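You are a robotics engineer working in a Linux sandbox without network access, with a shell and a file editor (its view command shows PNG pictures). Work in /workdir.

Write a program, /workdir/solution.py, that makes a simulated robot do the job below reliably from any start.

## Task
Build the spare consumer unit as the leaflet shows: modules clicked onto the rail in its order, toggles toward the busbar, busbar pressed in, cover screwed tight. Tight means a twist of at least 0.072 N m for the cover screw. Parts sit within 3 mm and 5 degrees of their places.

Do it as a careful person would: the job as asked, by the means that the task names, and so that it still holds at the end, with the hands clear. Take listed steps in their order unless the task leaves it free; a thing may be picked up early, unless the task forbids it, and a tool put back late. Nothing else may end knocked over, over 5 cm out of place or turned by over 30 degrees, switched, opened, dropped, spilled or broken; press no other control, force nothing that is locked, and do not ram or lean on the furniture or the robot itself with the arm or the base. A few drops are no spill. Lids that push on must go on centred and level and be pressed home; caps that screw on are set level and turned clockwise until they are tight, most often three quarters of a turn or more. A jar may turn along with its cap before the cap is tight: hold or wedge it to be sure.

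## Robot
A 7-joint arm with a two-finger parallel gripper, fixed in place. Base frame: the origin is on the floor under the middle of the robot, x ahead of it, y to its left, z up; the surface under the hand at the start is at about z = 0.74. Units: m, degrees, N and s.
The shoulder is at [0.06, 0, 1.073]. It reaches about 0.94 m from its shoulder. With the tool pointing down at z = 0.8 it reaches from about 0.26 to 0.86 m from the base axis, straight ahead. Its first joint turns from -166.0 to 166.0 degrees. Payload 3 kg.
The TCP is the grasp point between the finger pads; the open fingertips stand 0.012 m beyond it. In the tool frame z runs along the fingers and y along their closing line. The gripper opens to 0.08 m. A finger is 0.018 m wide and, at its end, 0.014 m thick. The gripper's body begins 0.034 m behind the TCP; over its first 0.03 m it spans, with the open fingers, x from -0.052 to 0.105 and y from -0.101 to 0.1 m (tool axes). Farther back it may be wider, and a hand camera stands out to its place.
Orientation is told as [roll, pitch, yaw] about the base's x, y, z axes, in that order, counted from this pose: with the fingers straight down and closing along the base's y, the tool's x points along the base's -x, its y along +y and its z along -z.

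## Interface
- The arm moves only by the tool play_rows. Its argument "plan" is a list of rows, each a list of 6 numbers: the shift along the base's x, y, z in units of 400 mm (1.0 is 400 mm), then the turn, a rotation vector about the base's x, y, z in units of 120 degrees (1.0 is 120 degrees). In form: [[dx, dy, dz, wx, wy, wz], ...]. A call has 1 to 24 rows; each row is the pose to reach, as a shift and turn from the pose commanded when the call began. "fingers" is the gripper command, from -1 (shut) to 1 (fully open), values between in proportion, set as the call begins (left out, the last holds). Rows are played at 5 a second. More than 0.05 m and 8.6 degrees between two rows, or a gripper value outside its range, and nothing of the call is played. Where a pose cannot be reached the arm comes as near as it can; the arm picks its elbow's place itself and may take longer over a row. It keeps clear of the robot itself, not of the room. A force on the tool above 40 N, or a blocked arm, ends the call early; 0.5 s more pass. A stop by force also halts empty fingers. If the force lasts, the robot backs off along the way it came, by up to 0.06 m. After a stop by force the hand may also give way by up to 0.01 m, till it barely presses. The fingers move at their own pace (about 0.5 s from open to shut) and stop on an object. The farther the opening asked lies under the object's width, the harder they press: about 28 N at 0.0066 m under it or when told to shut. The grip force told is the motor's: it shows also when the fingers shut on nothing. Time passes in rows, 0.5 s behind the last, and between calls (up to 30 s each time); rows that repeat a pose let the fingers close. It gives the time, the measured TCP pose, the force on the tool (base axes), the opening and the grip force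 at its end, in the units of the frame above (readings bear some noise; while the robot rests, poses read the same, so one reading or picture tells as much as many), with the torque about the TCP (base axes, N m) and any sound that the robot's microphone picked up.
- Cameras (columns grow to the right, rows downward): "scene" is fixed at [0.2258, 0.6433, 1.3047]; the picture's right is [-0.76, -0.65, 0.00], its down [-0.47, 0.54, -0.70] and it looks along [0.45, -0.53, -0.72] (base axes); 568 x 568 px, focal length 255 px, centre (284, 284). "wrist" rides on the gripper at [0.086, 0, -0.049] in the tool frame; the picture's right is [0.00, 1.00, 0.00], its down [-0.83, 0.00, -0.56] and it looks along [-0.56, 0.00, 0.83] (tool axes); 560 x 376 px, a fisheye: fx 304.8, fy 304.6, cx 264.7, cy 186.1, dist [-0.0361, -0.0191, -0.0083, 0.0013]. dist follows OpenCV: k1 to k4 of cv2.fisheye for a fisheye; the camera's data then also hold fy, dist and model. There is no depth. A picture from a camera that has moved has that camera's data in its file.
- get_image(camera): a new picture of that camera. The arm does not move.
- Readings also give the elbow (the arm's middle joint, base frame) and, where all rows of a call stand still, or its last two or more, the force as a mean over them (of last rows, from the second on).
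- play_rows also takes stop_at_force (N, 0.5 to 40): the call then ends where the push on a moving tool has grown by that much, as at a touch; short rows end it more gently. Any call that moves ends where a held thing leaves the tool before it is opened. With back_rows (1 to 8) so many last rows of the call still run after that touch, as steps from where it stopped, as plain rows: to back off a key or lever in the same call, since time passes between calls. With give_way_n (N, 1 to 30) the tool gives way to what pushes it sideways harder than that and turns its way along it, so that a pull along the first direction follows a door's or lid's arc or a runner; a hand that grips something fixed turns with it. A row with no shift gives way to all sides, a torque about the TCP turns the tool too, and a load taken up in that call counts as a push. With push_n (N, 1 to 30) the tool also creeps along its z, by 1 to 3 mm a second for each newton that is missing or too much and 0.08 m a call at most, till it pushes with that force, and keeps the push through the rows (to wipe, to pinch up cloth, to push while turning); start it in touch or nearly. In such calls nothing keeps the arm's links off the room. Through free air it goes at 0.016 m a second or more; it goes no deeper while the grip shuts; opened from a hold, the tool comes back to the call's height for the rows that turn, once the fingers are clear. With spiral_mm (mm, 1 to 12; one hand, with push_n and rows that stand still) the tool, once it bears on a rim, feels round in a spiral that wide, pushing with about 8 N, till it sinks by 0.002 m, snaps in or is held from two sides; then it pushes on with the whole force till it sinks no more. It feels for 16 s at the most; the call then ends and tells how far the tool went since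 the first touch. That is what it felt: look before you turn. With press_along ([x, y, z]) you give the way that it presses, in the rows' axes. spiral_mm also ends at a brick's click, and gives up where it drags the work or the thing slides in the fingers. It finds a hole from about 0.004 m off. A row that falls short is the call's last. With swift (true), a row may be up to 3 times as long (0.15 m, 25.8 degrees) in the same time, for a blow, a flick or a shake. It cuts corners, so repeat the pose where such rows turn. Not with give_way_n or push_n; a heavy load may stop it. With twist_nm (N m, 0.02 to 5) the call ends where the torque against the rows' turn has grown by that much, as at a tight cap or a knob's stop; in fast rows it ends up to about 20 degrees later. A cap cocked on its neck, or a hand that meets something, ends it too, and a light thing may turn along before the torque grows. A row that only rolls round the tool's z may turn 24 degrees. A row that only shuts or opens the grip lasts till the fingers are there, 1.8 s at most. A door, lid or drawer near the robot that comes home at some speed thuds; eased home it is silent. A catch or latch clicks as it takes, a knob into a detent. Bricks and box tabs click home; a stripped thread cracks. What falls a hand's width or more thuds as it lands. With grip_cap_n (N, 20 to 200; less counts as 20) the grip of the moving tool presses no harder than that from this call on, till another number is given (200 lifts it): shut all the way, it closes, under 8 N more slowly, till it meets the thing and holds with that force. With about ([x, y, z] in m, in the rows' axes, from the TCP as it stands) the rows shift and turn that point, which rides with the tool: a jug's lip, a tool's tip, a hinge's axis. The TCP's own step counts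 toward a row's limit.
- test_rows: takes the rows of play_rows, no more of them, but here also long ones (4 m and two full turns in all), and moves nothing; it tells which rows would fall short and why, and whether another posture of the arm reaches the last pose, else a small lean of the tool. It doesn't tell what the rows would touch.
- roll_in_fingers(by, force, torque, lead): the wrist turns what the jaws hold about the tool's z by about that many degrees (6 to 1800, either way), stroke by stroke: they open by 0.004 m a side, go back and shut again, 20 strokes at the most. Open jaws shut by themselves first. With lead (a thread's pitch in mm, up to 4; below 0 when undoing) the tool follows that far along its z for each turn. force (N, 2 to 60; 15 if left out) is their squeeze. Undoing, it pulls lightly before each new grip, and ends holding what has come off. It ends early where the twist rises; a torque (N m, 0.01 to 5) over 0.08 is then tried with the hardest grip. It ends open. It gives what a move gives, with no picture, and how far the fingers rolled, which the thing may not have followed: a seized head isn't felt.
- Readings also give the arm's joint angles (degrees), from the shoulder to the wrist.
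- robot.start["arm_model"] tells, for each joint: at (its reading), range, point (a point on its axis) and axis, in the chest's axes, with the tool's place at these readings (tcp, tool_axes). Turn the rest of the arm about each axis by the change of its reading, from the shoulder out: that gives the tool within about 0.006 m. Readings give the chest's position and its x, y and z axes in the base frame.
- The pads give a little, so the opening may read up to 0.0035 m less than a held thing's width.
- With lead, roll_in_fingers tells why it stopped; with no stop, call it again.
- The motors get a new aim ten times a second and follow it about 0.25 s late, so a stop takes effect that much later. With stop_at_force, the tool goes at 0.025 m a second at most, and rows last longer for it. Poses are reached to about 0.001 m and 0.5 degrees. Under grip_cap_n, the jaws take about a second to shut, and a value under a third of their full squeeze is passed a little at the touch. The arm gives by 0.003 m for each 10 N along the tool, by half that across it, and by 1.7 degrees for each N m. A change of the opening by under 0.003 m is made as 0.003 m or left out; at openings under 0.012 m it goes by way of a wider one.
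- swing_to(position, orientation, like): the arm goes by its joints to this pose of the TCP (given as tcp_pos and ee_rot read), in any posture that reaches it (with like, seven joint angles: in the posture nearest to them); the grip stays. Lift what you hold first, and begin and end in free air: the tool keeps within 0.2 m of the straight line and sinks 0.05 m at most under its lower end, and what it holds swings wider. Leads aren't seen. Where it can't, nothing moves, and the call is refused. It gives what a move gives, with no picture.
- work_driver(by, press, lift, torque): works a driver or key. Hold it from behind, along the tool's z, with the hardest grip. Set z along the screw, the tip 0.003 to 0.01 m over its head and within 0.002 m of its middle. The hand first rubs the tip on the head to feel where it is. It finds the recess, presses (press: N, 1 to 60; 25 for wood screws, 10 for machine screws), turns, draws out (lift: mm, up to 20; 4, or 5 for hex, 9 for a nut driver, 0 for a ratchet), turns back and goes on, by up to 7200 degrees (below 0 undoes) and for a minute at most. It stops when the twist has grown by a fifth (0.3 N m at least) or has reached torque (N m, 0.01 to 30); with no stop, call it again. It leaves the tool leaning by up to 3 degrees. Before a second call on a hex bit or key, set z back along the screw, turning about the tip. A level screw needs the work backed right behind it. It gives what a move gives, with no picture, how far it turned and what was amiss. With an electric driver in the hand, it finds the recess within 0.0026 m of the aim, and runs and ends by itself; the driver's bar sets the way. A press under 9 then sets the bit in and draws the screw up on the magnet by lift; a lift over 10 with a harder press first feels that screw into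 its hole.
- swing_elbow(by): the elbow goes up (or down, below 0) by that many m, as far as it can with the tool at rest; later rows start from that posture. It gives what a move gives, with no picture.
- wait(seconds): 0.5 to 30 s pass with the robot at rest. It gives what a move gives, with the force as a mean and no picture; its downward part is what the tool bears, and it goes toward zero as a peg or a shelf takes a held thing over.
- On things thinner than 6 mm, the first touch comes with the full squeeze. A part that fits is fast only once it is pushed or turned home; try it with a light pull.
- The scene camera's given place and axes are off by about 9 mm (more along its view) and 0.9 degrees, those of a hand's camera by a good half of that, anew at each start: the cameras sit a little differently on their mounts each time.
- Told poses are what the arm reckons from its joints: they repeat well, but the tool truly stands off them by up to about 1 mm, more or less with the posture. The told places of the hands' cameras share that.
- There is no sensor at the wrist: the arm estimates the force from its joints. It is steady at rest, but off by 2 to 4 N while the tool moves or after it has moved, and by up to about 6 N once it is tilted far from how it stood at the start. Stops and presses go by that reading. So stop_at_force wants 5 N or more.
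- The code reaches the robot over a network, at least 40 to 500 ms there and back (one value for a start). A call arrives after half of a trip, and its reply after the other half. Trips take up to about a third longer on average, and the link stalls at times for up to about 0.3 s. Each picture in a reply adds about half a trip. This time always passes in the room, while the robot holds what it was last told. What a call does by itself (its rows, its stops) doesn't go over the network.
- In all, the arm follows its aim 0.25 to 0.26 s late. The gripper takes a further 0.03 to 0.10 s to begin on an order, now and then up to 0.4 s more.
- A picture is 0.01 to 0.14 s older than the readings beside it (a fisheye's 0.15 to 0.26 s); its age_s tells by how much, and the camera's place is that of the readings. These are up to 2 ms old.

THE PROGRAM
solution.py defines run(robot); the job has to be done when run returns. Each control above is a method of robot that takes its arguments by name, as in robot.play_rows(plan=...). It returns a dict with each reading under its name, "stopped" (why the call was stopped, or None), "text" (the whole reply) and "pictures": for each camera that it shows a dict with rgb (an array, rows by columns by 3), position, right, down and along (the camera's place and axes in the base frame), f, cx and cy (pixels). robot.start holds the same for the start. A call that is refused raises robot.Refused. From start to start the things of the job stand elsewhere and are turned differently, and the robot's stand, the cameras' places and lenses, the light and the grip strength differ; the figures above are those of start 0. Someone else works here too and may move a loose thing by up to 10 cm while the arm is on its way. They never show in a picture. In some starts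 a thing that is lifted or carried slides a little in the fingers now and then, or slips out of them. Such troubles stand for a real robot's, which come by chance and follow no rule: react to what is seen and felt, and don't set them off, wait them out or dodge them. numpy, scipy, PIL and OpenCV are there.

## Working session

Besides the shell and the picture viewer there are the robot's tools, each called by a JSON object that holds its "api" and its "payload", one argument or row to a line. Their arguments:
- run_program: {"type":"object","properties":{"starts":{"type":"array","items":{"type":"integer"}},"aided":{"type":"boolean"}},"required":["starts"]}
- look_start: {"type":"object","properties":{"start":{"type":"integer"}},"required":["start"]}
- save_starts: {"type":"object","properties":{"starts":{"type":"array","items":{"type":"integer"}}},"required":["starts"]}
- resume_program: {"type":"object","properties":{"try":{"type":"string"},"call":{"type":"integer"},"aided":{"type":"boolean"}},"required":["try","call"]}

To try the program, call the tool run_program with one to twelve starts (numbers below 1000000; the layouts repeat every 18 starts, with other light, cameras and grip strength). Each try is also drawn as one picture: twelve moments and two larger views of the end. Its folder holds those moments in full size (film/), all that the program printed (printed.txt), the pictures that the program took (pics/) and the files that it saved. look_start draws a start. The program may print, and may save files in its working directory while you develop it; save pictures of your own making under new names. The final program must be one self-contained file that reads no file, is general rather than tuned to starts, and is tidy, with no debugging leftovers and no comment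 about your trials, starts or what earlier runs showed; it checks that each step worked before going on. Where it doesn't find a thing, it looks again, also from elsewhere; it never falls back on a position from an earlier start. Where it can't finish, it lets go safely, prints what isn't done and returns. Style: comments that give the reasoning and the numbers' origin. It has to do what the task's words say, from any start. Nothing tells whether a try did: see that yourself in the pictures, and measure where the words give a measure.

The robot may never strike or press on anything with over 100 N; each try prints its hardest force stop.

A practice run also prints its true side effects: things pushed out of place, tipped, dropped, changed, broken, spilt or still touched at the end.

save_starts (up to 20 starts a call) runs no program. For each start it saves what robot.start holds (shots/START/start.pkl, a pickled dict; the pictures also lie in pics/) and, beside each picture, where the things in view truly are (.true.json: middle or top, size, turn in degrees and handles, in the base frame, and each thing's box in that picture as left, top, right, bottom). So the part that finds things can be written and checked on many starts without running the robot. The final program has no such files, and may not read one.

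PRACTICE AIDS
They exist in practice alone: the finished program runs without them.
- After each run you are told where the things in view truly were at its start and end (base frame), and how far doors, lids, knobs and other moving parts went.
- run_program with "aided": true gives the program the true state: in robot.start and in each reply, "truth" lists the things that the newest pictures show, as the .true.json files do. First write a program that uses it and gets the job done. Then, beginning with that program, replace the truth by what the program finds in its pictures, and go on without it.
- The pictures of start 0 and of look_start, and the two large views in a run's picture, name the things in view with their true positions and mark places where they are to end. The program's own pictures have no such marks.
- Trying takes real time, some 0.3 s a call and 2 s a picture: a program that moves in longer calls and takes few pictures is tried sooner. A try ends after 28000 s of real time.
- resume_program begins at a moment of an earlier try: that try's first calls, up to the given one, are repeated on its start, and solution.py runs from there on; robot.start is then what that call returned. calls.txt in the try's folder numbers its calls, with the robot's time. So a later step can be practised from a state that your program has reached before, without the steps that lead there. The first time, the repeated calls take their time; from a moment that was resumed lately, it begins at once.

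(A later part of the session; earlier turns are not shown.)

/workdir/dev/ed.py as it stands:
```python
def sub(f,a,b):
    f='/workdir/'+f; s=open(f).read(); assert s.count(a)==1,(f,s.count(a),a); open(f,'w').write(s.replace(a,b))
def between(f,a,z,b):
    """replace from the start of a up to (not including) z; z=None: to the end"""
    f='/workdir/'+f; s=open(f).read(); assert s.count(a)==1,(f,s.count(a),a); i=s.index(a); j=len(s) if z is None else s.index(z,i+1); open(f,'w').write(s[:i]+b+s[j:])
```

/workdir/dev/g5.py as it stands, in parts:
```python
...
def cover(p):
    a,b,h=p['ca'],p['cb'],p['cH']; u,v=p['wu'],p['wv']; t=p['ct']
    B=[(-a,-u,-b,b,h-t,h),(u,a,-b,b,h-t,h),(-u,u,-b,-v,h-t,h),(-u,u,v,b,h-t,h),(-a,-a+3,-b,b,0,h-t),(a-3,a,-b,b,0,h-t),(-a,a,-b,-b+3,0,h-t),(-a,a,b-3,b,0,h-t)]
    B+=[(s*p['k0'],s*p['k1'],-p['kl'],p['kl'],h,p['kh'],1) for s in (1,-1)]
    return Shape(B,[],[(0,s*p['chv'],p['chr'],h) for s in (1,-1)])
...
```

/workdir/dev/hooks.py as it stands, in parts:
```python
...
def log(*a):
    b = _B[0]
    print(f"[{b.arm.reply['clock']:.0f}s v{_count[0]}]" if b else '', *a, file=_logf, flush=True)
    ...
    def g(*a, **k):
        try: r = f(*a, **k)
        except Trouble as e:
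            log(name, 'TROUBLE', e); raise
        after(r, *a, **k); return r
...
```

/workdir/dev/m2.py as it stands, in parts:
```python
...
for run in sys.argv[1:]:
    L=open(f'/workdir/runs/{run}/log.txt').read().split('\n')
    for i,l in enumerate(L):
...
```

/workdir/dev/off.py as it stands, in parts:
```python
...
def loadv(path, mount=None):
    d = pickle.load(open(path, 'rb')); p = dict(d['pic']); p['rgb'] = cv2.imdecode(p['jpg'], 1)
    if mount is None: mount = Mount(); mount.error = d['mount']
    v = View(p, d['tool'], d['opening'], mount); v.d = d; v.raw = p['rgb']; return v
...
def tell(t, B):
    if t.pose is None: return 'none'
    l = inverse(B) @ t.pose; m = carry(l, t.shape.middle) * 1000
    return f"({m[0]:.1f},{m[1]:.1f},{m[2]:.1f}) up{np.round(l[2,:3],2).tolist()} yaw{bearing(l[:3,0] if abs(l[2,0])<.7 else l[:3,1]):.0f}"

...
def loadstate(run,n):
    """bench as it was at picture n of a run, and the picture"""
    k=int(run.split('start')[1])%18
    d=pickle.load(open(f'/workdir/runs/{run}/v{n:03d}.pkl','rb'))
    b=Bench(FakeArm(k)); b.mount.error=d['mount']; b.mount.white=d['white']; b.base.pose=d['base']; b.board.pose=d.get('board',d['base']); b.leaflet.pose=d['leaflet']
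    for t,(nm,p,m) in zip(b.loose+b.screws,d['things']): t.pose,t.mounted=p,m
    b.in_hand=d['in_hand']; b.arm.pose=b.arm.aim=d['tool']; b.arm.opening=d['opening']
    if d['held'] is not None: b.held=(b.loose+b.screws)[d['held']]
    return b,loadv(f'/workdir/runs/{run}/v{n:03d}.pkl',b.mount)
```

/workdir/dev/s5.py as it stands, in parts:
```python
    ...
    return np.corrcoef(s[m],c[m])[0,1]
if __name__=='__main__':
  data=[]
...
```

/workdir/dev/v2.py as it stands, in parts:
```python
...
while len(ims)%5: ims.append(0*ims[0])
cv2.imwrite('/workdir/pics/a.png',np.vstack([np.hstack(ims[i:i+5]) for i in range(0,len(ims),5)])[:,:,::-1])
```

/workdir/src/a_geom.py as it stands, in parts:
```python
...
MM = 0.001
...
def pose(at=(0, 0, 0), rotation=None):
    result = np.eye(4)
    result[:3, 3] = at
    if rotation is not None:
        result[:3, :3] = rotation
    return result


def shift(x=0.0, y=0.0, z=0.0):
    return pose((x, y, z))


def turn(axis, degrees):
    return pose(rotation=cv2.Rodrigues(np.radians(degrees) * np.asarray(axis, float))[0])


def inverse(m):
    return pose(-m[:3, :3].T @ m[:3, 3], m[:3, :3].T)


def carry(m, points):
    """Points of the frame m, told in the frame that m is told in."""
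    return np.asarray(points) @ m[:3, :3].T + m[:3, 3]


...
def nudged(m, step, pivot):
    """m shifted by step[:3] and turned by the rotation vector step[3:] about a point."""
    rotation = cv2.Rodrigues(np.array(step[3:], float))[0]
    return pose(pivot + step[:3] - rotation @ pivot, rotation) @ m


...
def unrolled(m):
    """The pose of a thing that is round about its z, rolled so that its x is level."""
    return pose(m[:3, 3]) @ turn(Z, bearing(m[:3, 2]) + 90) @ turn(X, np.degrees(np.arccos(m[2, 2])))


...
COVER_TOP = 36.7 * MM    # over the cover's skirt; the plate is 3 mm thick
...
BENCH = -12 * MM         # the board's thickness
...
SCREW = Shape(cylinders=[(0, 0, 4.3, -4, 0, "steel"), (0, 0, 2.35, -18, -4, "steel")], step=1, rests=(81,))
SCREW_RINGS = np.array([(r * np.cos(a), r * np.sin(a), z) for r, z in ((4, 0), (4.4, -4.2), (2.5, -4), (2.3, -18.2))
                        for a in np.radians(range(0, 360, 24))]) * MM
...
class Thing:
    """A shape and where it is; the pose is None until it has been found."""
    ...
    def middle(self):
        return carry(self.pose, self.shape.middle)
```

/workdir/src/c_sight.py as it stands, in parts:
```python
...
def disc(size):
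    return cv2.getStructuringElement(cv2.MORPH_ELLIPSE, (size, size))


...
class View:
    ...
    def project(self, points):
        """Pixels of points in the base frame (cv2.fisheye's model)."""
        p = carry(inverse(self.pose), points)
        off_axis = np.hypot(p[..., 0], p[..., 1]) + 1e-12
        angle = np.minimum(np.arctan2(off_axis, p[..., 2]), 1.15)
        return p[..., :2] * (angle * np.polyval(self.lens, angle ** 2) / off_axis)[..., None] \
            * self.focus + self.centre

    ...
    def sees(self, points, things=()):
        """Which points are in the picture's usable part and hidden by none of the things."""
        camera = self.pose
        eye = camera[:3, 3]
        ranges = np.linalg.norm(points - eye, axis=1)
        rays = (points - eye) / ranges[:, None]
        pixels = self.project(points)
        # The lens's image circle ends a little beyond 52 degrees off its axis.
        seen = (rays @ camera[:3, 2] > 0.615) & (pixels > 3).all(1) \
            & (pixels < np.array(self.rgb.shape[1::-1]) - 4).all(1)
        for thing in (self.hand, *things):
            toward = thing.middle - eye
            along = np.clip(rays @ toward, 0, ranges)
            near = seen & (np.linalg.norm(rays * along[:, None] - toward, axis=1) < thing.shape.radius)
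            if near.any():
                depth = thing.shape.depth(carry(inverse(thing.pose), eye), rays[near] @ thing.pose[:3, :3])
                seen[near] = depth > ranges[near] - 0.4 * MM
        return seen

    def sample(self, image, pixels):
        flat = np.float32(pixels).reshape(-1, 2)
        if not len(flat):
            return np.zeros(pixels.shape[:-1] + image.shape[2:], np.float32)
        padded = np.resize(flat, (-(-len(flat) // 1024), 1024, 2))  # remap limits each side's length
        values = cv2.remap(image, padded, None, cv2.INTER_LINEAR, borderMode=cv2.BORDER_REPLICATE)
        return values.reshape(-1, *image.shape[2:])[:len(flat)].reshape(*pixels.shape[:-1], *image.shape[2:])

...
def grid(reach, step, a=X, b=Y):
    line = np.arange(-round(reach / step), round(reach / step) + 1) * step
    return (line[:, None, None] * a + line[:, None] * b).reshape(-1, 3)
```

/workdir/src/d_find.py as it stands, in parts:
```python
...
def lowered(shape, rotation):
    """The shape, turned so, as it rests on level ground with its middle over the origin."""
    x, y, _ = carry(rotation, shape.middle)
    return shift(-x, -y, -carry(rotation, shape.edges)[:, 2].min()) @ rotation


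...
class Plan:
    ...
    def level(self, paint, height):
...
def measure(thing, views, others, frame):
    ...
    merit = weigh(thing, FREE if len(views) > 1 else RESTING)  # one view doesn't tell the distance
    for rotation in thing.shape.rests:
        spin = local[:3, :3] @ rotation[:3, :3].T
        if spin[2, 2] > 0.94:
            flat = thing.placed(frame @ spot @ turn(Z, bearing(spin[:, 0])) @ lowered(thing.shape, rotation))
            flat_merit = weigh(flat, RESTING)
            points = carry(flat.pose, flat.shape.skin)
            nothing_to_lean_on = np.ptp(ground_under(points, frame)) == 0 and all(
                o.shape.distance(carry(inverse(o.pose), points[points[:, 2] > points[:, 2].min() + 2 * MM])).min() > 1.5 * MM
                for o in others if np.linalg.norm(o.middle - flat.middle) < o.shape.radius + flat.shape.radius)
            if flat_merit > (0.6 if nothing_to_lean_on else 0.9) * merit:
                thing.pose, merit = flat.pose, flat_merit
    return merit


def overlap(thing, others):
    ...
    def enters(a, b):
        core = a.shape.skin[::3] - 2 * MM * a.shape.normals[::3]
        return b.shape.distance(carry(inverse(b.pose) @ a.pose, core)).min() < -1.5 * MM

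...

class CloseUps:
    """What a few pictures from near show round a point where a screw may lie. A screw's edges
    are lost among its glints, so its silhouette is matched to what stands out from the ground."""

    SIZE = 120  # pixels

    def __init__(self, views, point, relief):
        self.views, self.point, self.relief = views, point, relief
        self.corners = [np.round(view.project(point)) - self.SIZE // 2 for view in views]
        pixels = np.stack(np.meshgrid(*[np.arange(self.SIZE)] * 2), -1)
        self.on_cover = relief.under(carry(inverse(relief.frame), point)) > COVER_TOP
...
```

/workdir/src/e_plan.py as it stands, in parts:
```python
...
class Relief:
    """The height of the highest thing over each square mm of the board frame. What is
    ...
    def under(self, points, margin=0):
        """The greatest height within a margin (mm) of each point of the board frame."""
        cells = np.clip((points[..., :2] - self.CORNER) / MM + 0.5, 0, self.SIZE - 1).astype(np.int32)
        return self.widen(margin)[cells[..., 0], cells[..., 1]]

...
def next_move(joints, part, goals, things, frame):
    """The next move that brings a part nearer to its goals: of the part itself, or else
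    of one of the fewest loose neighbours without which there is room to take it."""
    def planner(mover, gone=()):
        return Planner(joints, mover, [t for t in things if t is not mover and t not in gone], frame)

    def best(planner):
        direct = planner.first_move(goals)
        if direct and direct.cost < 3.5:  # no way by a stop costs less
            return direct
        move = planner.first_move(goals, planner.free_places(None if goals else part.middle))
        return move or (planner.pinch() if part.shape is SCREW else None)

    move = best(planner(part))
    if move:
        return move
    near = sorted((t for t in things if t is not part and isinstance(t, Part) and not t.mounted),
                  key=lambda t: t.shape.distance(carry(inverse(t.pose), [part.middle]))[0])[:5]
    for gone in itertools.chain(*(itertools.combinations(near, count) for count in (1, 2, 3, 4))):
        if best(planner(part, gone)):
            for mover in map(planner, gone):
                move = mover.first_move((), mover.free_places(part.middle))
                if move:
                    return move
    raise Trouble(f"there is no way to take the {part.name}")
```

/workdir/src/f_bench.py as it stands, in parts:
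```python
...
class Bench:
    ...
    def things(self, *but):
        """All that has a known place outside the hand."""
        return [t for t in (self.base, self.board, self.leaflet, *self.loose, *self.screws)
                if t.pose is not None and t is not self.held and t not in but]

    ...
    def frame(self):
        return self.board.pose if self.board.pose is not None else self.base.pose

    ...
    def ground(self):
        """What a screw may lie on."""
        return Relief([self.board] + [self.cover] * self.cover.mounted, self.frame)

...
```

```bash
cd /workdir; cp -r src src_034; cat > /tmp/e1.py <<'EOF'
from ed import *
sub('src/a_geom.py', '''        return carry(self.pose, self.shape.middle)
''', '''        return carry(self.pose, self.shape.middle)

    def distance(self, points):
        return self.shape.distance(carry(inverse(self.pose), points))

    def depth(self, eye, rays):
        return self.shape.depth(carry(inverse(self.pose), eye), rays @ self.pose[:3, :3])
''')
sub('src/a_geom.py', "turn(X, np.degrees(np.arccos(m[2, 2])))", "turn(X, np.degrees(np.arccos(np.clip(m[2, 2], -1, 1))))")
sub('src/c_sight.py', '''                depth = thing.shape.depth(carry(inverse(thing.pose), eye), rays[near] @ thing.pose[:3, :3])
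                seen[near] = depth > ranges[near] - 0.4 * MM
''', '''                seen[near] = thing.depth(eye, rays[near]) > ranges[near] - 0.4 * MM
''')
sub('src/d_find.py', "o.shape.distance(carry(inverse(o.pose), points[points[:, 2] > points[:, 2].min() + 2 * MM])).min() > 1.5 * MM",
    "o.distance(points[points[:, 2] > points[:, 2].min() + 2 * MM]).min() > 1.5 * MM")
sub('src/d_find.py', "b.shape.distance(carry(inverse(b.pose) @ a.pose, core)).min()", "b.distance(carry(a.pose, core)).min()")
sub('src/e_plan.py', "t.shape.distance(carry(inverse(t.pose), [part.middle]))[0]", "t.distance([part.middle])[0]")
between('src/d_find.py', "\n\nclass CloseUps:", None, '''
class Patch:
    """What stands out from the ground in one picture, round a point where a screw may lie."""

    SIZE = 120  # pixels

    def __init__(self, view, point, grounds, others, on_white):
        self.view, self.corner = view, np.round(view.project(point)) - self.SIZE // 2
        pixels = np.stack(np.meshgrid(*[np.arange(self.SIZE)] * 2), -1) + self.corner
        eye, rays = view.pose[:3, 3], view.rays(pixels).reshape(-1, 3)
        to_bench = (grounds[0].pose[2, 3] + BENCH - eye[2]) / np.minimum(rays[:, 2], -0.05)
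        ranges = np.minimum.reduce([to_bench] + [ground.depth(eye, rays) for ground in grounds])
        bare = view.sees(eye + rays * (ranges[:, None] - MM), others).reshape(self.SIZE, -1)
        self.ranges, self.bare = np.float32(ranges).reshape(bare.shape), cv2.erode(np.uint8(bare), disc(5)) > 0
        # Bare: the ground shows there. Open: that ground isn't a step in front of the point.
        self.open = self.bare & (self.ranges > np.linalg.norm(point - eye) - 4 * MM)
        self.useful = self.open[48:72, 48:72].mean() > 0.4
        if self.useful:
            tone = view.sample(view.tone(on_white), pixels)
            tone = np.where(self.bare, tone, np.median(tone[self.open]))
            hollow = cv2.morphologyEx(tone, cv2.MORPH_CLOSE, disc(31)) - tone
            if on_white:  # a head may be as bright as the cover, but not as smooth
                rough = cv2.morphologyEx(tone, cv2.MORPH_GRADIENT, disc(3))
                hollow = np.maximum(hollow, cv2.erode(cv2.morphologyEx(2 * rough, cv2.MORPH_CLOSE, disc(9)), disc(3)))
            self.marks = np.clip((hollow - 0.03) / 0.15, 0, 1) * self.bare

    def silhouette(self, points, behind=np.inf):
        """The screw with its rings at these points, where it is nearer than what is behind it,
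        as blurred as the picture is."""
        rings = points.reshape(4, -1, 3)
        shank = np.linspace(rings[2], rings[3], 5)
        pieces = np.array([rings[:2]] + [shank[k:k + 2] for k in range(4)]).reshape(5, -1, 3)
        ranges = np.linalg.norm(pieces - self.view.pose[:3, 3], axis=2).min(1)
        corners = np.int32((3 * (self.view.project(pieces) - self.corner) + 1) * 16)
        fine, near = np.zeros((3 * self.SIZE,) * 2, np.uint8), np.zeros((self.SIZE,) * 2, np.float32)
        for k in np.argsort(-ranges):
            hull = cv2.convexHull(corners[k])
            cv2.fillConvexPoly(fine, hull, 255, shift=4)
            cv2.fillConvexPoly(near, hull // 3, float(ranges[k]), shift=4)
        shown = cv2.resize(fine, near.shape, interpolation=cv2.INTER_AREA) * (cv2.dilate(near, disc(3)) < behind)
        return cv2.GaussianBlur(shown / np.float32(255), (0, 0), 1.2)

    def match(self, points):
        """The correlation of that silhouette with the picture."""
        shown = self.silhouette(points, self.ranges)
        near = (cv2.dilate(np.uint8(shown > 0.01), disc(5)) > 0) & self.bare
        a, b = (m[near] - m[near].mean() for m in (shown, self.marks)) if near.any() else np.zeros((2, 1))
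        return a @ b / np.sqrt((a @ a) * (b @ b + 0.02 * len(b)) + 1e-9)

    def support(self, points, shifts):
        """How much of the silhouette, and how little of its rim, is marked after each shift."""
        inside = self.silhouette(points)
        kernel = (inside - 0.5 * (cv2.dilate(inside, disc(7)) - inside))[20:-20, 20:-20]
        return self.view.sample(cv2.filter2D(self.marks - np.float32(0.35) * self.open, -1, kernel), shifts)


class CloseUps:
    """A few pictures from near of a point where a screw may lie. A screw's edges are lost
    among its glints, so its silhouette is matched to what stands out from the ground."""

    def __init__(self, point, grounds, others):
        self.point, self.grounds, self.others, self.patches = point, grounds, others, []
        self.frame = grounds[0].pose
        self.relief = Relief(grounds, self.frame)
        self.on_cover = self.relief.under(carry(inverse(self.frame), point)) > COVER_TOP

    def add(self, view):
        """Takes a view in if it shows the point; tells whether it does."""
        patch = Patch(view, self.point, self.grounds, self.others, self.on_cover)
        self.patches += [patch] * bool(patch.useful)
        return patch.useful

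    def merit(self, where, first=0):
        """The mean match, less for a screw that would float or be sunk by over 1 mm outside a hole."""
        points, off = carry(where, SCREW_RINGS), 0
        if any(np.linalg.norm(np.cross(hole - where[:3, 3], where[:3, 2])) < 4 * MM for hole in self.relief.holes):
            points[:, 2] = np.maximum(points[:, 2], self.frame[2, 3] + self.relief.under(carry(inverse(self.frame), points)))
        else:
            off = min(points[:, 2].min() - self.frame[2, 3] - BENCH, *(g.distance(points).min() for g in self.grounds))
        return float(np.mean([patch.match(points) for patch in self.patches[first:]])) - 0.03 * max(0, abs(off) / MM - 1)

    def guess(self, rotations, heights):
        """The best of the rotations, with the screw's middle near the point at one of the heights."""
        spots = (self.point * (1, 1, 0) + grid(0.013, 0.0007) + np.outer(heights, Z)[:, None]).reshape(-1, 3)
        shifts = [patch.view.project(spots) - patch.corner for patch in self.patches]
        best = (-np.inf, None)
        for rotation in rotations:
            centred = rotation @ pose(-SCREW.middle)
            points = carry(centred, SCREW_RINGS) + self.point
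            total = sum(patch.support(points, pixels) for patch, pixels in zip(self.patches, shifts))
            best = max(best, (total.max(), pose(spots[total.argmax()]) @ centred), key=lambda b: b[0])
        return best[1]

    def polish(self, where, free, first=0):
        """Moves a pose in those of its six ways that are free: (merit, pose)."""
        ways = np.diag([MM] * 3 + [0.1] * 3)[list(free)]

        def moved(x):
            return nudged(where, x @ ways, carry(where, SCREW.middle))

        result = minimize(lambda x: -self.merit(moved(x), first), np.zeros(len(ways)), method="Nelder-Mead",
                          options=dict(initial_simplex=np.eye(len(ways) + 1, len(ways), -1), xatol=0.05, fatol=0.002))
        return -result.fun, moved(result.x)

    def screw(self):
        """(merit, pose) of a screw that lies flat, stands on its head, leans on a step, or stands
        or leans in a hole. A true one has a merit over 0.7. Its x axis is level."""
        levels = self.frame[2, 3] + np.unique(self.relief.under(carry(inverse(self.frame), self.point) + grid(0.014, 0.002)))
        yaws = [turn(Z, yaw) for yaw in range(0, 360, 12)]
        lying = carry(lowered(SCREW, SCREW.rests[0]), SCREW.middle)[2]
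        fits = [self.polish(self.guess([yaw @ SCREW.rests[0] for yaw in yaws], levels + lying), (0, 1, 5))]
        # The rarer poses have to match clearly better.
        rare = [self.polish(self.guess([turn(X, 180)], levels - SCREW.middle[2]), (0, 1))]
        for tilts in ((20, 40, 60), (105, 125, 150)) if len(levels) > 1 else ():  # head up, tip up
            leaning = [yaw @ turn(X, tilt) for yaw in yaws[::2] for tilt in tilts]
            rare.append(self.polish(self.guess(leaning, levels[0] + np.arange(4, 16, 1.5) * MM), range(6)))
        for hole in self.relief.holes:
            if np.linalg.norm(hole - self.point) < 0.025:
                # In the block it hangs by its head. In the cover it may stand at any depth.
                for height in (8.5, 14) if self.on_cover else (4,):
                    fits.append(self.polish(pose(hole + height * MM * Z, self.frame[:3, :3]), range(2 + self.on_cover)))
                if self.on_cover:
                    leaning = [pose(hole) @ yaw @ turn(X, tilt) @ shift(z=0.014) for yaw in yaws for tilt in (15, 30, 45)]
                    rare.append(self.polish(max(leaning, key=self.merit), range(6)))
        merit, where = max(fits + [(merit - 0.04, where) for merit, where in rare], key=lambda f: f[0])
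        return merit, unrolled(where) if where[2, 2] < 0.99 else where
''')
EOF
PYTHONPATH=dev python3 /tmp/e1.py
cat > dev/s8.py <<'EOF'
"""replay every logged CloseUps fit of some runs with the new code"""
from off import *
import re
def close(b,point):
    grounds=[b.board]+[b.cover]*b.cover.mounted
    return CloseUps(point,grounds,b.things(*grounds,*b.screws))
def cases(run):
    out=[];cur=None
    for l in open(f'/workdir/runs/{run}/log.txt'):
        m=re.match(r'\[\d+s v(\d+)\]\s+screw (\d) (\S+) \((\S+)\) (.*)',l.replace('np.float64',''))
        if m:
            n,k=int(m[1]),int(m[2])
            if k==1: cur=[]; out.append(cur)
            if cur is not None: cur.append((n,float(m[3]),np.array(m[4].split(','),float),m[5]))
    return out
if __name__=='__main__':
  for run in sys.argv[1:]:
    for c in cases(run):
        b,v=loadstate(run,c[0][0])
        # the point looked at: on the first view's axis
        p=v.pose[:3,3]+v.pose[:3,2]*0.14
        old=carry(b.frame,c[-1][2]*MM)
        if np.linalg.norm(p-old)>0.012: 
            ax=v.pose[:3,2]; p=v.pose[:3,3]+ax*((old-v.pose[:3,3])@ax)
        cu=close(b,p); t=time.time(); s=''
        for n,*_ in c:
            if cu.add(loadv(f'/workdir/runs/{run}/v{n:03d}.pkl',b.mount)):
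                m,w=cu.screw(); s+=f' {m:.2f}'
            else: s+=' --'
        if cu.patches: print(run[4:],c[0][0],'old',' '.join(f'{x[1]:.2f}' for x in c),c[-1][2],c[-1][3][:20],'| new',s,tell(Thing('',SCREW,w),b.frame),f'{time.time()-t:.0f}s',flush=True)
        else: print(run[4:],c[0][0],'hidden',c[-1][1:3])
EOF
export OMP_NUM_THREADS=1; (./o s8.py 034_start38 034_start47 034_start36 > /tmp/a.txt 2>&1 &  ./o s8.py 034_start45 034_start44 > /tmp/b.txt 2>&1; wait); sed 's/np.float64//g; s/start//' /tmp/a.txt /tmp/b.txt | cut -c1-200 | awk 'NR%2==0 || /hidden/' | head -60
```

```text
38 22 old 0.73 0.78 0.76 [104.5 -72.9  -8.3] up[-0.0, 0.99, 0.16] | new  0.62 0.57 0.32 (94.1,-77.7,3.7) up[-0.0, 0.99, 0.16] yaw-24 2s
38 32 old 0.80 0.76 0.77 0.71 0.55 [104.5 -72.6  -5.5] up[-0.0, 0.95, 0.31] | new  0.60 0.43 0.50 0.59 -- (103.3,-71.4,-8.3) up[-0.0, 0.99, 0.16] yaw27 3s
38 43 old 0.81 0.81 0.76 0.75 0.59 [102.7 -72.4  -6.4] up[-0.0, 0.91, 0.42] | new  -- -- -- 0.87 -- (102.6,-71.5,-8.3) up[-0.0, 0.99, 0.16] yaw20 1s
38 55 old 0.80 0.81 0.76 0.72 0.55 [101.9 -66.1  -6.3] up[-0.0, 0.89, 0.45] | new  0.58 0.38 0.42 0.59 -- (103.3,-71.6,-8.3) up[-0.0, 0.99, 0.16] yaw27 3s
47 22 old 0.66 0.63 0.38 [-148.8  395.8    6. ] up[0.0, 0.21, -0.98] | new  0.42 0.43 0.33 (-137.4,402.9,6.5) up[-0.0, 0.9, -0.44] yaw103 2s
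47 27 old 0.85 0.81 0.83 0.83 [-203.6 -295.6   -2. ] up[0.0, 0.77, -0.64] | new  0.84 0.80 0.83 0.83 (-203.5,-295.5,-2.2) up[0.0, 0.76, -0.65] yaw-141 3s
47 33 old 0.55 0.41 [-124.3  400.2    7.1] up[0.0, 0.69, 0.72]  | new  0.48 -- (-131.2,400.6,9.4) up[0.0, 0.52, 0.85] yaw-73 0s
47 125 old 0.53 0.62 0.56 [-196.5 -482.9   -8.3] up[-0.0, 0.99, 0.16] | new  0.81 0.82 0.82 (-193.4,-478.1,-3.0) up[0.0, 0.0, -1.0] yaw-45 1s
47 135 old 0.46 0.49 [ -28.5 -462.4   -8.3] up[0.0, 0.99, 0.16]  | new  0.62 0.53 (-32.5,-462.4,-3.0) up[0.0, 0.0, -1.0] yaw-45 0s
47 155 old 0.91 0.90 0.89 [-139.5  124.9    3.7] up[-0.0, 0.99, 0.16] | new  0.90 0.90 0.89 (-139.6,125.5,3.7) up[-0.0, 0.99, 0.16] yaw148 1s
47 164 old 0.90 0.87 0.87 [-140.9  300.7    3.7] up[-0.0, 0.99, 0.16] | new  0.90 0.87 0.87 (-141.1,301.2,3.7) up[-0.0, 0.99, 0.16] yaw-6 1s
47 172 old 0.91 0.88 0.86 [-141.1  300.9    3.7] up[-0.0, 0.99, 0.16] | new  0.91 0.88 0.86 (-141.0,301.5,3.7) up[-0.0, 0.99, 0.16] yaw-6 1s
47 180 old 0.90 0.87 0.87 [-140.8  301.1    3.7] up[-0.0, 0.99, 0.16] | new  0.90 0.87 0.87 (-140.9,301.4,3.7) up[-0.0, 0.99, 0.16] yaw-6 1s
36 22 old 0.91 0.90 [-151.9 -323.7    3.7] up[0.0, 0.99, 0.16]  | new  0.91 0.89 (-152.0,-324.1,3.7) up[0.0, 0.99, 0.16] yaw84 0s
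36 92 old 0.90 0.88 0.86 [-141.3  240.5    3.7] up[-0.0, 0.99, 0.16] | new  0.90 0.88 0.87 (-141.0,240.2,3.7) up[-0.0, 0.99, 0.16] yaw18 1s
36 101 old 0.65 0.69 0.60 [ -0.7 115.3  72.8] up[0.0, 0.0, 1.0] ya | new  0.92 0.89 0.80 (0.6,113.8,72.3) up[0.0, 0.0, 1.0] yaw-0 3s
36 111 old 0.72 0.75 [ -0.3 113.3  71.5] up[0.0, 0.0, 1.0] ya | new  0.91 0.87 (-0.2,113.5,72.6) up[0.0, 0.0, 1.0] yaw-0 1s
36 119 old 0.94 0.91 0.91 [  39.4 -300.9    3.7] up[0.0, 0.99, 0.16]  | new  0.94 0.91 0.91 (39.3,-300.9,3.7) up[0.0, 0.99, 0.16] yaw91 1s
45 20 old 0.88 0.47 [-107.4   13.4    3.7] up[-0.0, 0.99, 0.16] | new  0.87 0.47 (-109.7,13.4,3.7) up[0.0, 0.99, 0.16] yaw44 0s
45 24 hidden (0.27, array([ 29.9, 268.8,   3.7]))
45 28 old 0.64 0.53 [ 31.9 270.3   3.7] up[-0.0, 0.99, 0.16] | new  0.37 -- (34.2,269.5,3.7) up[0.0, 0.99, 0.16] yaw132 0s
45 111 hidden (0.81, array([-169.7, -231.3,   10.7]))
45 115 old 0.62 0.63 0.55 [  0.8 115.   73.4] up[-0.0, -0.0, 1.0]  | new  0.80 0.78 0.73 (0.7,113.3,72.8) up[-0.0, -0.0, 1.0] yaw-0 1s
45 126 old 0.89 0.88 [-145.6   90.5    3.7] up[-0.0, 0.99, 0.16] | new  0.89 0.88 (-145.5,90.4,3.7) up[-0.0, 0.99, 0.16] yaw40 0s
45 134 old 0.92 0.89 0.89 [-140.7  248.8    3.7] up[-0.0, 0.99, 0.16] | new  0.92 0.89 0.88 (-140.5,249.1,3.7) up[-0.0, 0.99, 0.16] yaw-121 1s
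45 144 old 0.90 0.86 0.86 [-150.2  373.6    3.7] up[-0.0, 0.99, 0.16] | new  0.90 0.85 0.85 (-150.1,373.9,3.7) up[-0.0, 0.99, 0.16] yaw-106 1s
45 153 old 0.76 0.64 0.60 0.66 [  1.1 112.8  73.1] up[-0.0, -0.0, 1.0]  | new  0.78 0.77 0.75 0.77 (0.7,113.4,72.5) up[-0.0, -0.0, 1.0] yaw-0 2s
45 168 old 0.89 0.45 [ 23.2 157.2   3.7] up[-0.0, 0.99, 0.16] | new  0.88 -- (25.0,158.0,3.7) up[-0.0, 0.99, 0.16] yaw-101 0s
45 172 old 0.74 0.65 0.58 [ -1.  114.   71.2] up[-0.0, -0.0, 1.0]  | new  0.79 0.77 0.75 (-1.1,113.5,71.8) up[-0.0, -0.0, 1.0] yaw-0 3s
45 177 old 0.53 0.55 0.54 [ 20.7 -30.4  75.7] up[-0.0, 0.99, 0.16] | new  0.62 0.56 0.56 (52.4,-27.6,90.4) up[-0.0, 0.99, 0.16] yaw0 2s
45 182 old 0.64 0.62 0.57 [53.3 -4.2 87.8] up[-0.0, 0.97, -0.25 | new  0.61 0.56 0.59 (52.1,-5.9,90.4) up[-0.0, 0.99, 0.16] yaw-1 2s
45 202 old 0.63 0.65 0.59 [ -0.7 113.8  72.6] up[-0.0, -0.0, 1.0]  | new  0.82 0.80 0.76 (-1.3,113.4,72.4) up[-0.0, -0.0, 1.0] yaw-0 1s
45 207 old 0.58 0.51 [20.2 35.5 75.7] up[0.0, 0.99, 0.16]  | new  0.53 0.41 (42.4,40.4,85.9) up[0.0, 0.96, -0.29] yaw157 1s
45 212 hidden (0.79, array([   0.3, -112.2,   62. ]))
44 22 old 0.82 0.78 [ 105.6 -289.2   -8.3] up[0.0, 0.99, 0.16]  | new  0.81 0.72 (106.0,-289.8,-8.3) up[0.0, 0.99, 0.16] yaw138 1s
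44 111 old 0.86 0.89 0.88 [ -35.2 -378.9    3.7] up[0.0, 0.99, 0.16]  | new  0.87 0.88 0.87 (-35.2,-378.9,3.7) up[0.0, 0.99, 0.16] yaw60 1s
44 120 old 0.67 0.70 0.66 0.69 [ -0.2 113.9  71.4] up[0.0, 0.0, 1.0] ya | new  0.89 0.84 0.79 0.80 (-0.3,113.2,72.1) up[0.0, 0.0, 1.0] yaw0 2s
44 131 old 0.88 0.90 0.60 [-91.9 -79.6   3.7] up[0.0, 0.99, 0.16]  | new  0.90 0.89 -- (-91.8,-79.5,3.7) up[0.0, 0.99, 0.16] yaw143 0s
44 139 old 0.90 0.91 0.61 [-92.3 -79.7   3.7] up[0.0, 0.99, 0.16]  | new  0.89 0.91 -- (-92.3,-79.7,3.7) up[0.0, 0.99, 0.16] yaw142 0s
44 147 old 0.91 0.90 [-92.  -79.6   3.7] up[0.0, 0.99, 0.16]  | new  0.91 0.90 (-91.9,-79.8,3.7) up[0.0, 0.99, 0.16] yaw144 0s
```

```bash
cd /workdir; export OMP_NUM_THREADS=1; cat > dev/s9.py <<'EOF'
from s8 import *
rows=[]
for a in sys.argv[1:]:
    run,ns,p,yaw=a.split(':'); p=np.array(p.split(','),float)*MM
    ns=[int(n) for n in ns.split(',')]; b,_=loadstate(run,ns[0]); cu=close(b,carry(b.frame,p))
    w=b.frame@pose(p)@turn(Z,float(yaw))@SCREW.rests[0]@pose(-SCREW.middle)
    for n in ns:
        v=loadv(f'/workdir/runs/{run}/v{n:03d}.pkl',b.mount); pa=Patch(v,cu.point,cu.grounds,cu.others,cu.on_cover)
        px=np.stack(np.meshgrid(*[np.arange(120)]*2),-1)+pa.corner
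        g=lambda m:np.repeat(np.uint8(np.clip(m,0,1)*255)[...,None],3,2)
        t=v.sample(v.tone(cu.on_cover),px)
        col=[np.uint8(np.clip(v.sample(v.rgb,px)*1.5,0,255)),g((t-t.min())/np.ptp(t)),g(pa.bare*.5+pa.open*.5),g(pa.marks) if pa.useful else g(0*t),g(pa.silhouette(carry(w,SCREW_RINGS),pa.ranges))]
        rows.append(np.vstack(col)); print(n,pa.useful,pa.useful and round(pa.match(carry(w,SCREW_RINGS)),2))
cv2.imwrite('/workdir/pics/a.png',cv2.resize(np.hstack(rows),None,fx=1.5,fy=1.5)[:,:,::-1])
EOF
./o s9.py 034_start38:32,33,34,35,43,44,45,46:103,-71.5,-8.3:23
```

```text
32 True 0.49
33 True 0.47
34 True 0.51
35 True 0.82
43 True 0.5
44 True 0.46
45 True 0.44
46 True 0.85
```

View /workdir/pics/a.png

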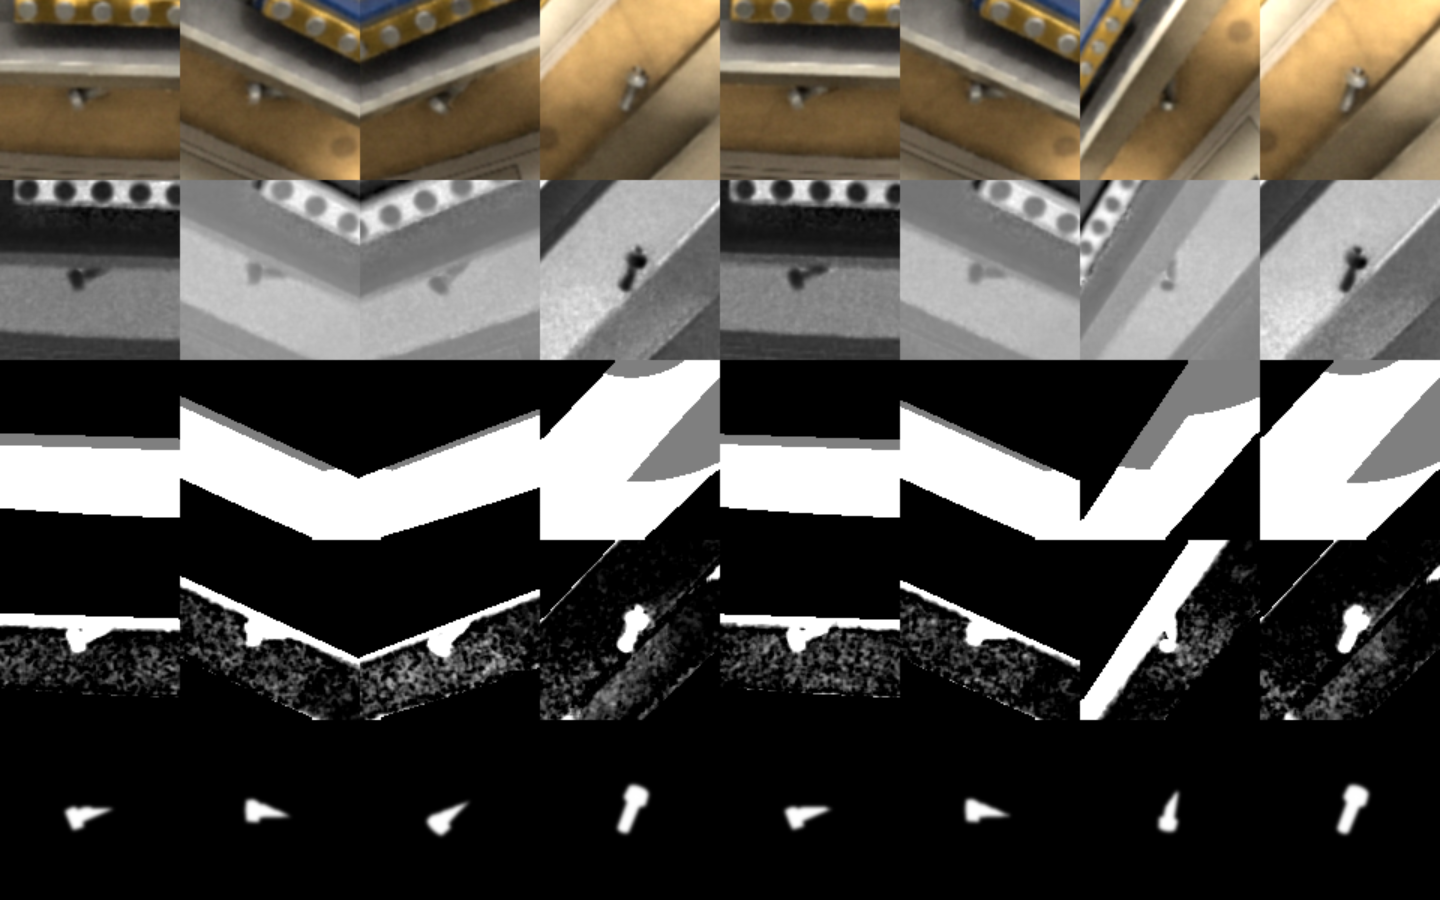

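```bash
cd /workdir; cat > /tmp/e2.py <<'EOF'
from ed import *
between('src/d_find.py', "        if self.useful:\n", "    def silhouette", '''        tone = view.sample(view.tone(on_white), pixels)
        hollow = cv2.morphologyEx(tone, cv2.MORPH_CLOSE, disc(31)) - tone
        if on_white:  # a head may be as bright as the cover, but not as smooth
            rough = cv2.morphologyEx(tone, cv2.MORPH_GRADIENT, disc(3))
            hollow = np.maximum(hollow, cv2.erode(cv2.morphologyEx(2 * rough, cv2.MORPH_CLOSE, disc(9)), disc(3)))
        self.marks = np.clip((hollow - 0.03) / 0.15, 0, 1) * self.bare

''')
sub('src/d_find.py', '''        self.point, self.grounds, self.others, self.patches = point, grounds, others, []
        self.frame = grounds[0].pose
        self.relief = Relief(grounds, self.frame)
        self.on_cover = self.relief.under(carry(inverse(self.frame), point)) > COVER_TOP
''', '''        self.grounds, self.others, self.patches, self.frame = grounds, others, [], grounds[0].pose
        self.relief = Relief(grounds, self.frame)
        level = self.relief.under(carry(inverse(self.frame), point))
        self.point, self.on_cover = np.r_[point[:2], max(point[2], self.frame[2, 3] + level + 3 * MM)], level > COVER_TOP
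''')
EOF
PYTHONPATH=dev python3 /tmp/e2.py
export OMP_NUM_THREADS=1; (./o s8.py 034_start38 034_start47 034_start36 034_start41 > /tmp/a.txt 2>&1 &  ./o s8.py 034_start45 034_start44 034_start53 > /tmp/b.txt 2>&1; wait); sed 's/np.float64//g; s/start//; s/ up\[-\?0.0, 0.99, 0.16\]/ L/g; s/ up\[-\?0.0, -\?0.0, 1.0\]/ U/g; s/  */ /g' /tmp/a.txt /tmp/b.txt > /tmp/c.txt; grep -E "^38" /tmp/c.txt | head -7; grep -v -E "^38" /tmp/c.txt | grep -v -E "new (0.[89][0-9] )+\(.*L" | awk '!/^45/ || $2<135'
```

```text
38 20 old 0.91 0.91 [-165.5 -301.1 3.7] L | new 0.90 0.90 (-165.5,-301.4,3.7) L yaw11 0s
38 22 old 0.73 0.78 0.76 [104.5 -72.9 -8.3] L | new 0.83 0.82 0.79 (103.4,-71.9,-8.3) L yaw30 2s
38 26 old 0.82 0.80 0.77 0.76 0.59 [101.5 -69.9 -8.3] L | new 0.81 0.86 0.82 0.79 -- (103.6,-71.6,-8.3) L yaw27 3s
38 32 old 0.80 0.76 0.77 0.71 0.55 [104.5 -72.6 -5.5] up[-0.0, 0.95, 0.31] | new 0.87 0.85 0.84 0.81 -- (103.4,-71.5,-8.3) L yaw29 4s
38 38 old 0.76 0.78 0.77 0.71 [102.5 -70.2 -8.3] L | new 0.82 0.87 0.86 0.81 (103.2,-71.4,-8.3) L yaw29 3s
38 43 old 0.81 0.81 0.76 0.75 0.59 [102.7 -72.4 -6.4] up[-0.0, 0.91, 0.42] | new -- -- -- 0.87 -- (102.6,-71.5,-8.3) L yaw20 1s
38 49 old 0.80 0.78 0.77 0.70 0.55 [103.4 -73.8 -8.3] L | new 0.86 0.83 0.81 0.78 -- (103.7,-71.5,-8.3) L yaw28 4s
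47 20 old 0.47 0.54 [-144.1 42.7 5.4] up[-0.0, 0.42, -0.91 | new 0.22 -0.07 (-157.0,35.3,8.4) up[0.0, 0.41, 0.91] yaw-174 1s
47 22 old 0.66 0.63 0.38 [-148.8 395.8 6. ] up[0.0, 0.21, -0.98] | new 0.43 0.35 0.14 (-140.5,426.4,3.7) L yaw58 2s
47 25 old 0.55 0.44 [-17.1 401.3 24.2] up[0.0, 0.89, 0.45] | new 0.49 -- (-9.4,420.8,10.7) L yaw75 0s
47 27 old 0.85 0.81 0.83 0.83 [-203.6 -295.6 -2. ] up[0.0, 0.77, -0.64] | new 0.84 0.80 0.83 0.83 (-203.5,-295.5,-2.2) up[0.0, 0.76, -0.65] yaw-141 3s
47 31 old 0.66 0.46 [-103.8 393.9 0.7] up[0.0, 0.83, 0.56] | new 0.55 0.40 (-99.2,424.6,6.0) up[0.0, 0.97, -0.23] yaw-99 1s
47 33 old 0.55 0.41 [-124.3 400.2 7.1] up[0.0, 0.69, 0.72] | new 0.52 -- (-131.8,399.2,9.5) up[0.0, 0.76, -0.65] yaw-96 0s
47 36 old 0.85 0.83 0.84 0.84 0.84 [-203.6 -295.7 -1.8] up[0.0, 0.79, -0.61] | new 0.84 0.82 0.84 0.83 0.83 (-203.5,-295.7,-2.3) up[0.0, 0.78, -0.63] yaw-140 5s
47 125 old 0.53 0.62 0.56 [-196.5 -482.9 -8.3] L | new 0.81 0.82 0.82 (-193.4,-478.1,-3.0) up[0.0, 0.0, -1.0] yaw-45 1s
47 132 old 0.55 0.63 0.55 [-196.4 -483.2 -8.3] L | new 0.83 0.84 0.82 (-193.4,-478.0,-3.0) up[0.0, 0.0, -1.0] yaw-45 1s
47 135 old 0.46 0.49 [ -28.5 -462.4 -8.3] L | new 0.62 0.53 (-32.5,-462.4,-3.0) up[0.0, 0.0, -1.0] yaw-45 0s
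36 101 old 0.65 0.69 0.60 [ -0.7 115.3 72.8] U ya | new 0.92 0.89 0.81 (0.5,113.7,72.5) U yaw-0 3s
36 105 old 0.66 0.71 0.61 0.67 0.66 [ 0.6 113.1 71.9] U ya | new 0.91 0.86 0.80 0.81 0.81 (0.5,113.7,72.1) U yaw-0 3s
36 111 old 0.72 0.75 [ -0.3 113.3 71.5] U ya | new 0.91 0.87 (-0.2,113.5,72.6) U yaw-0 1s
36 123 old 0.77 0.69 0.72 0.70 [-1.000e-01 -1.127e+02 7.070e+01] U ya | new 0.88 0.79 0.79 0.81 (0.1,-112.5,71.5) U yaw-0 2s
41 22 old 0.82 0.78 0.80 0.79 [-202.3 -277.7 -1.5] up[0.0, 0.42, 0.91] | new 0.81 0.78 0.80 0.79 (-201.9,-277.8,-1.6) up[0.0, 0.4, 0.91] yaw113 3s
41 97 old 0.69 0.69 0.64 0.69 [ 1.8 113.5 72.6] U y | new 0.89 0.85 0.81 0.83 (1.4,113.3,72.7) U yaw-0 2s
41 102 old 0.80 0.80 0.80 0.80 0.80 [-202. -277.6 -1.4] up[0.0, 0.39, 0.92] | new 0.80 0.79 0.80 0.79 0.80 (-201.7,-277.6,-1.6) up[0.0, 0.37, 0.93] yaw114 5s
41 108 old 0.77 0.78 0.79 0.80 0.78 [-203. -279.7 -1.9] up[-0.0, 0.39, 0.92] | new 0.77 0.78 0.79 0.79 0.78 (-202.7,-279.5,-1.9) up[-0.0, 0.39, 0.92] yaw67 5s
41 114 old 0.74 0.66 0.67 0.72 [ 1.1 -113. 71.1] U y | new 0.88 0.79 0.81 0.82 (1.1,-112.7,71.4) U yaw-0 5s
45 20 old 0.88 0.47 [-107.4 13.4 3.7] L | new 0.87 0.47 (-109.7,13.4,3.7) L yaw44 0s
45 22 old 0.82 0.83 [-169.5 -231.7 10.7] U | new 0.86 0.82 (-170.1,-231.3,13.0) up[-0.0, 0.19, 0.98] yaw14 1s
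45 24 hidden (0.27, array([ 29.9, 268.8, 3.7]))
45 26 old 0.56 0.35 [-137.8 211.2 3.7] L | new 0.87 -- (-117.0,200.1,3.7) L yaw-77 0s
45 28 old 0.64 0.53 [ 31.9 270.3 3.7] L | new 0.39 -- (34.5,269.3,3.7) L yaw129 0s
45 111 old 0.87 0.81 0.81 [-169.7 -231.3 10.7] U | new 0.80 0.82 0.80 (-169.4,-231.8,10.7) U yaw-0 2s
45 115 old 0.62 0.63 0.55 [ 0.8 115. 73.4] U | new 0.80 0.78 0.75 (0.7,113.4,72.4) U yaw-0 2s
45 119 old 0.75 0.62 0.56 [ 1.2 114.3 72.8] U | new 0.78 0.78 0.75 (0.6,113.5,72.4) U yaw-0 3s
44 20 old 0.93 0.47 [-111.6 -100. 3.7] L | new 0.51 0.00 (-135.0,-139.4,3.7) L yaw7 0s
44 22 old 0.82 0.78 [ 105.6 -289.2 -8.3] L | new 0.87 0.79 (106.1,-289.7,-8.3) L yaw138 1s
44 106 old 0.80 0.76 0.76 [ 105.1 -289.6 -7.1] up[0.0, 0.98, 0.22] | new 0.86 0.83 0.80 (104.9,-289.7,-7.4) up[0.0, 0.97, 0.26] yaw139 2s
44 120 old 0.67 0.70 0.66 0.69 [ -0.2 113.9 71.4] U ya | new 0.89 0.84 0.79 0.80 (-0.4,113.2,72.4) U yaw0 2s
44 131 old 0.88 0.90 0.60 [-91.9 -79.6 3.7] L | new 0.90 0.89 -- (-91.8,-79.5,3.7) L yaw143 0s
44 135 old 0.93 0.93 0.62 [-92.5 -79.9 3.7] L | new 0.91 0.92 -- (-92.6,-79.8,3.7) L yaw143 0s
44 139 old 0.90 0.91 0.61 [-92.3 -79.7 3.7] L | new 0.89 0.91 -- (-92.3,-79.7,3.7) L yaw142 0s
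44 143 old 0.89 0.92 0.61 [-92.2 -79.7 3.7] L | new 0.91 0.91 -- (-92.2,-79.7,3.7) L yaw143 1s
53 25 old 0.89 0.87 0.70 [-96.3 -67.4 3.7] L | new 0.88 0.86 0.78 (-94.7,-67.1,3.7) L yaw-3 1s
```

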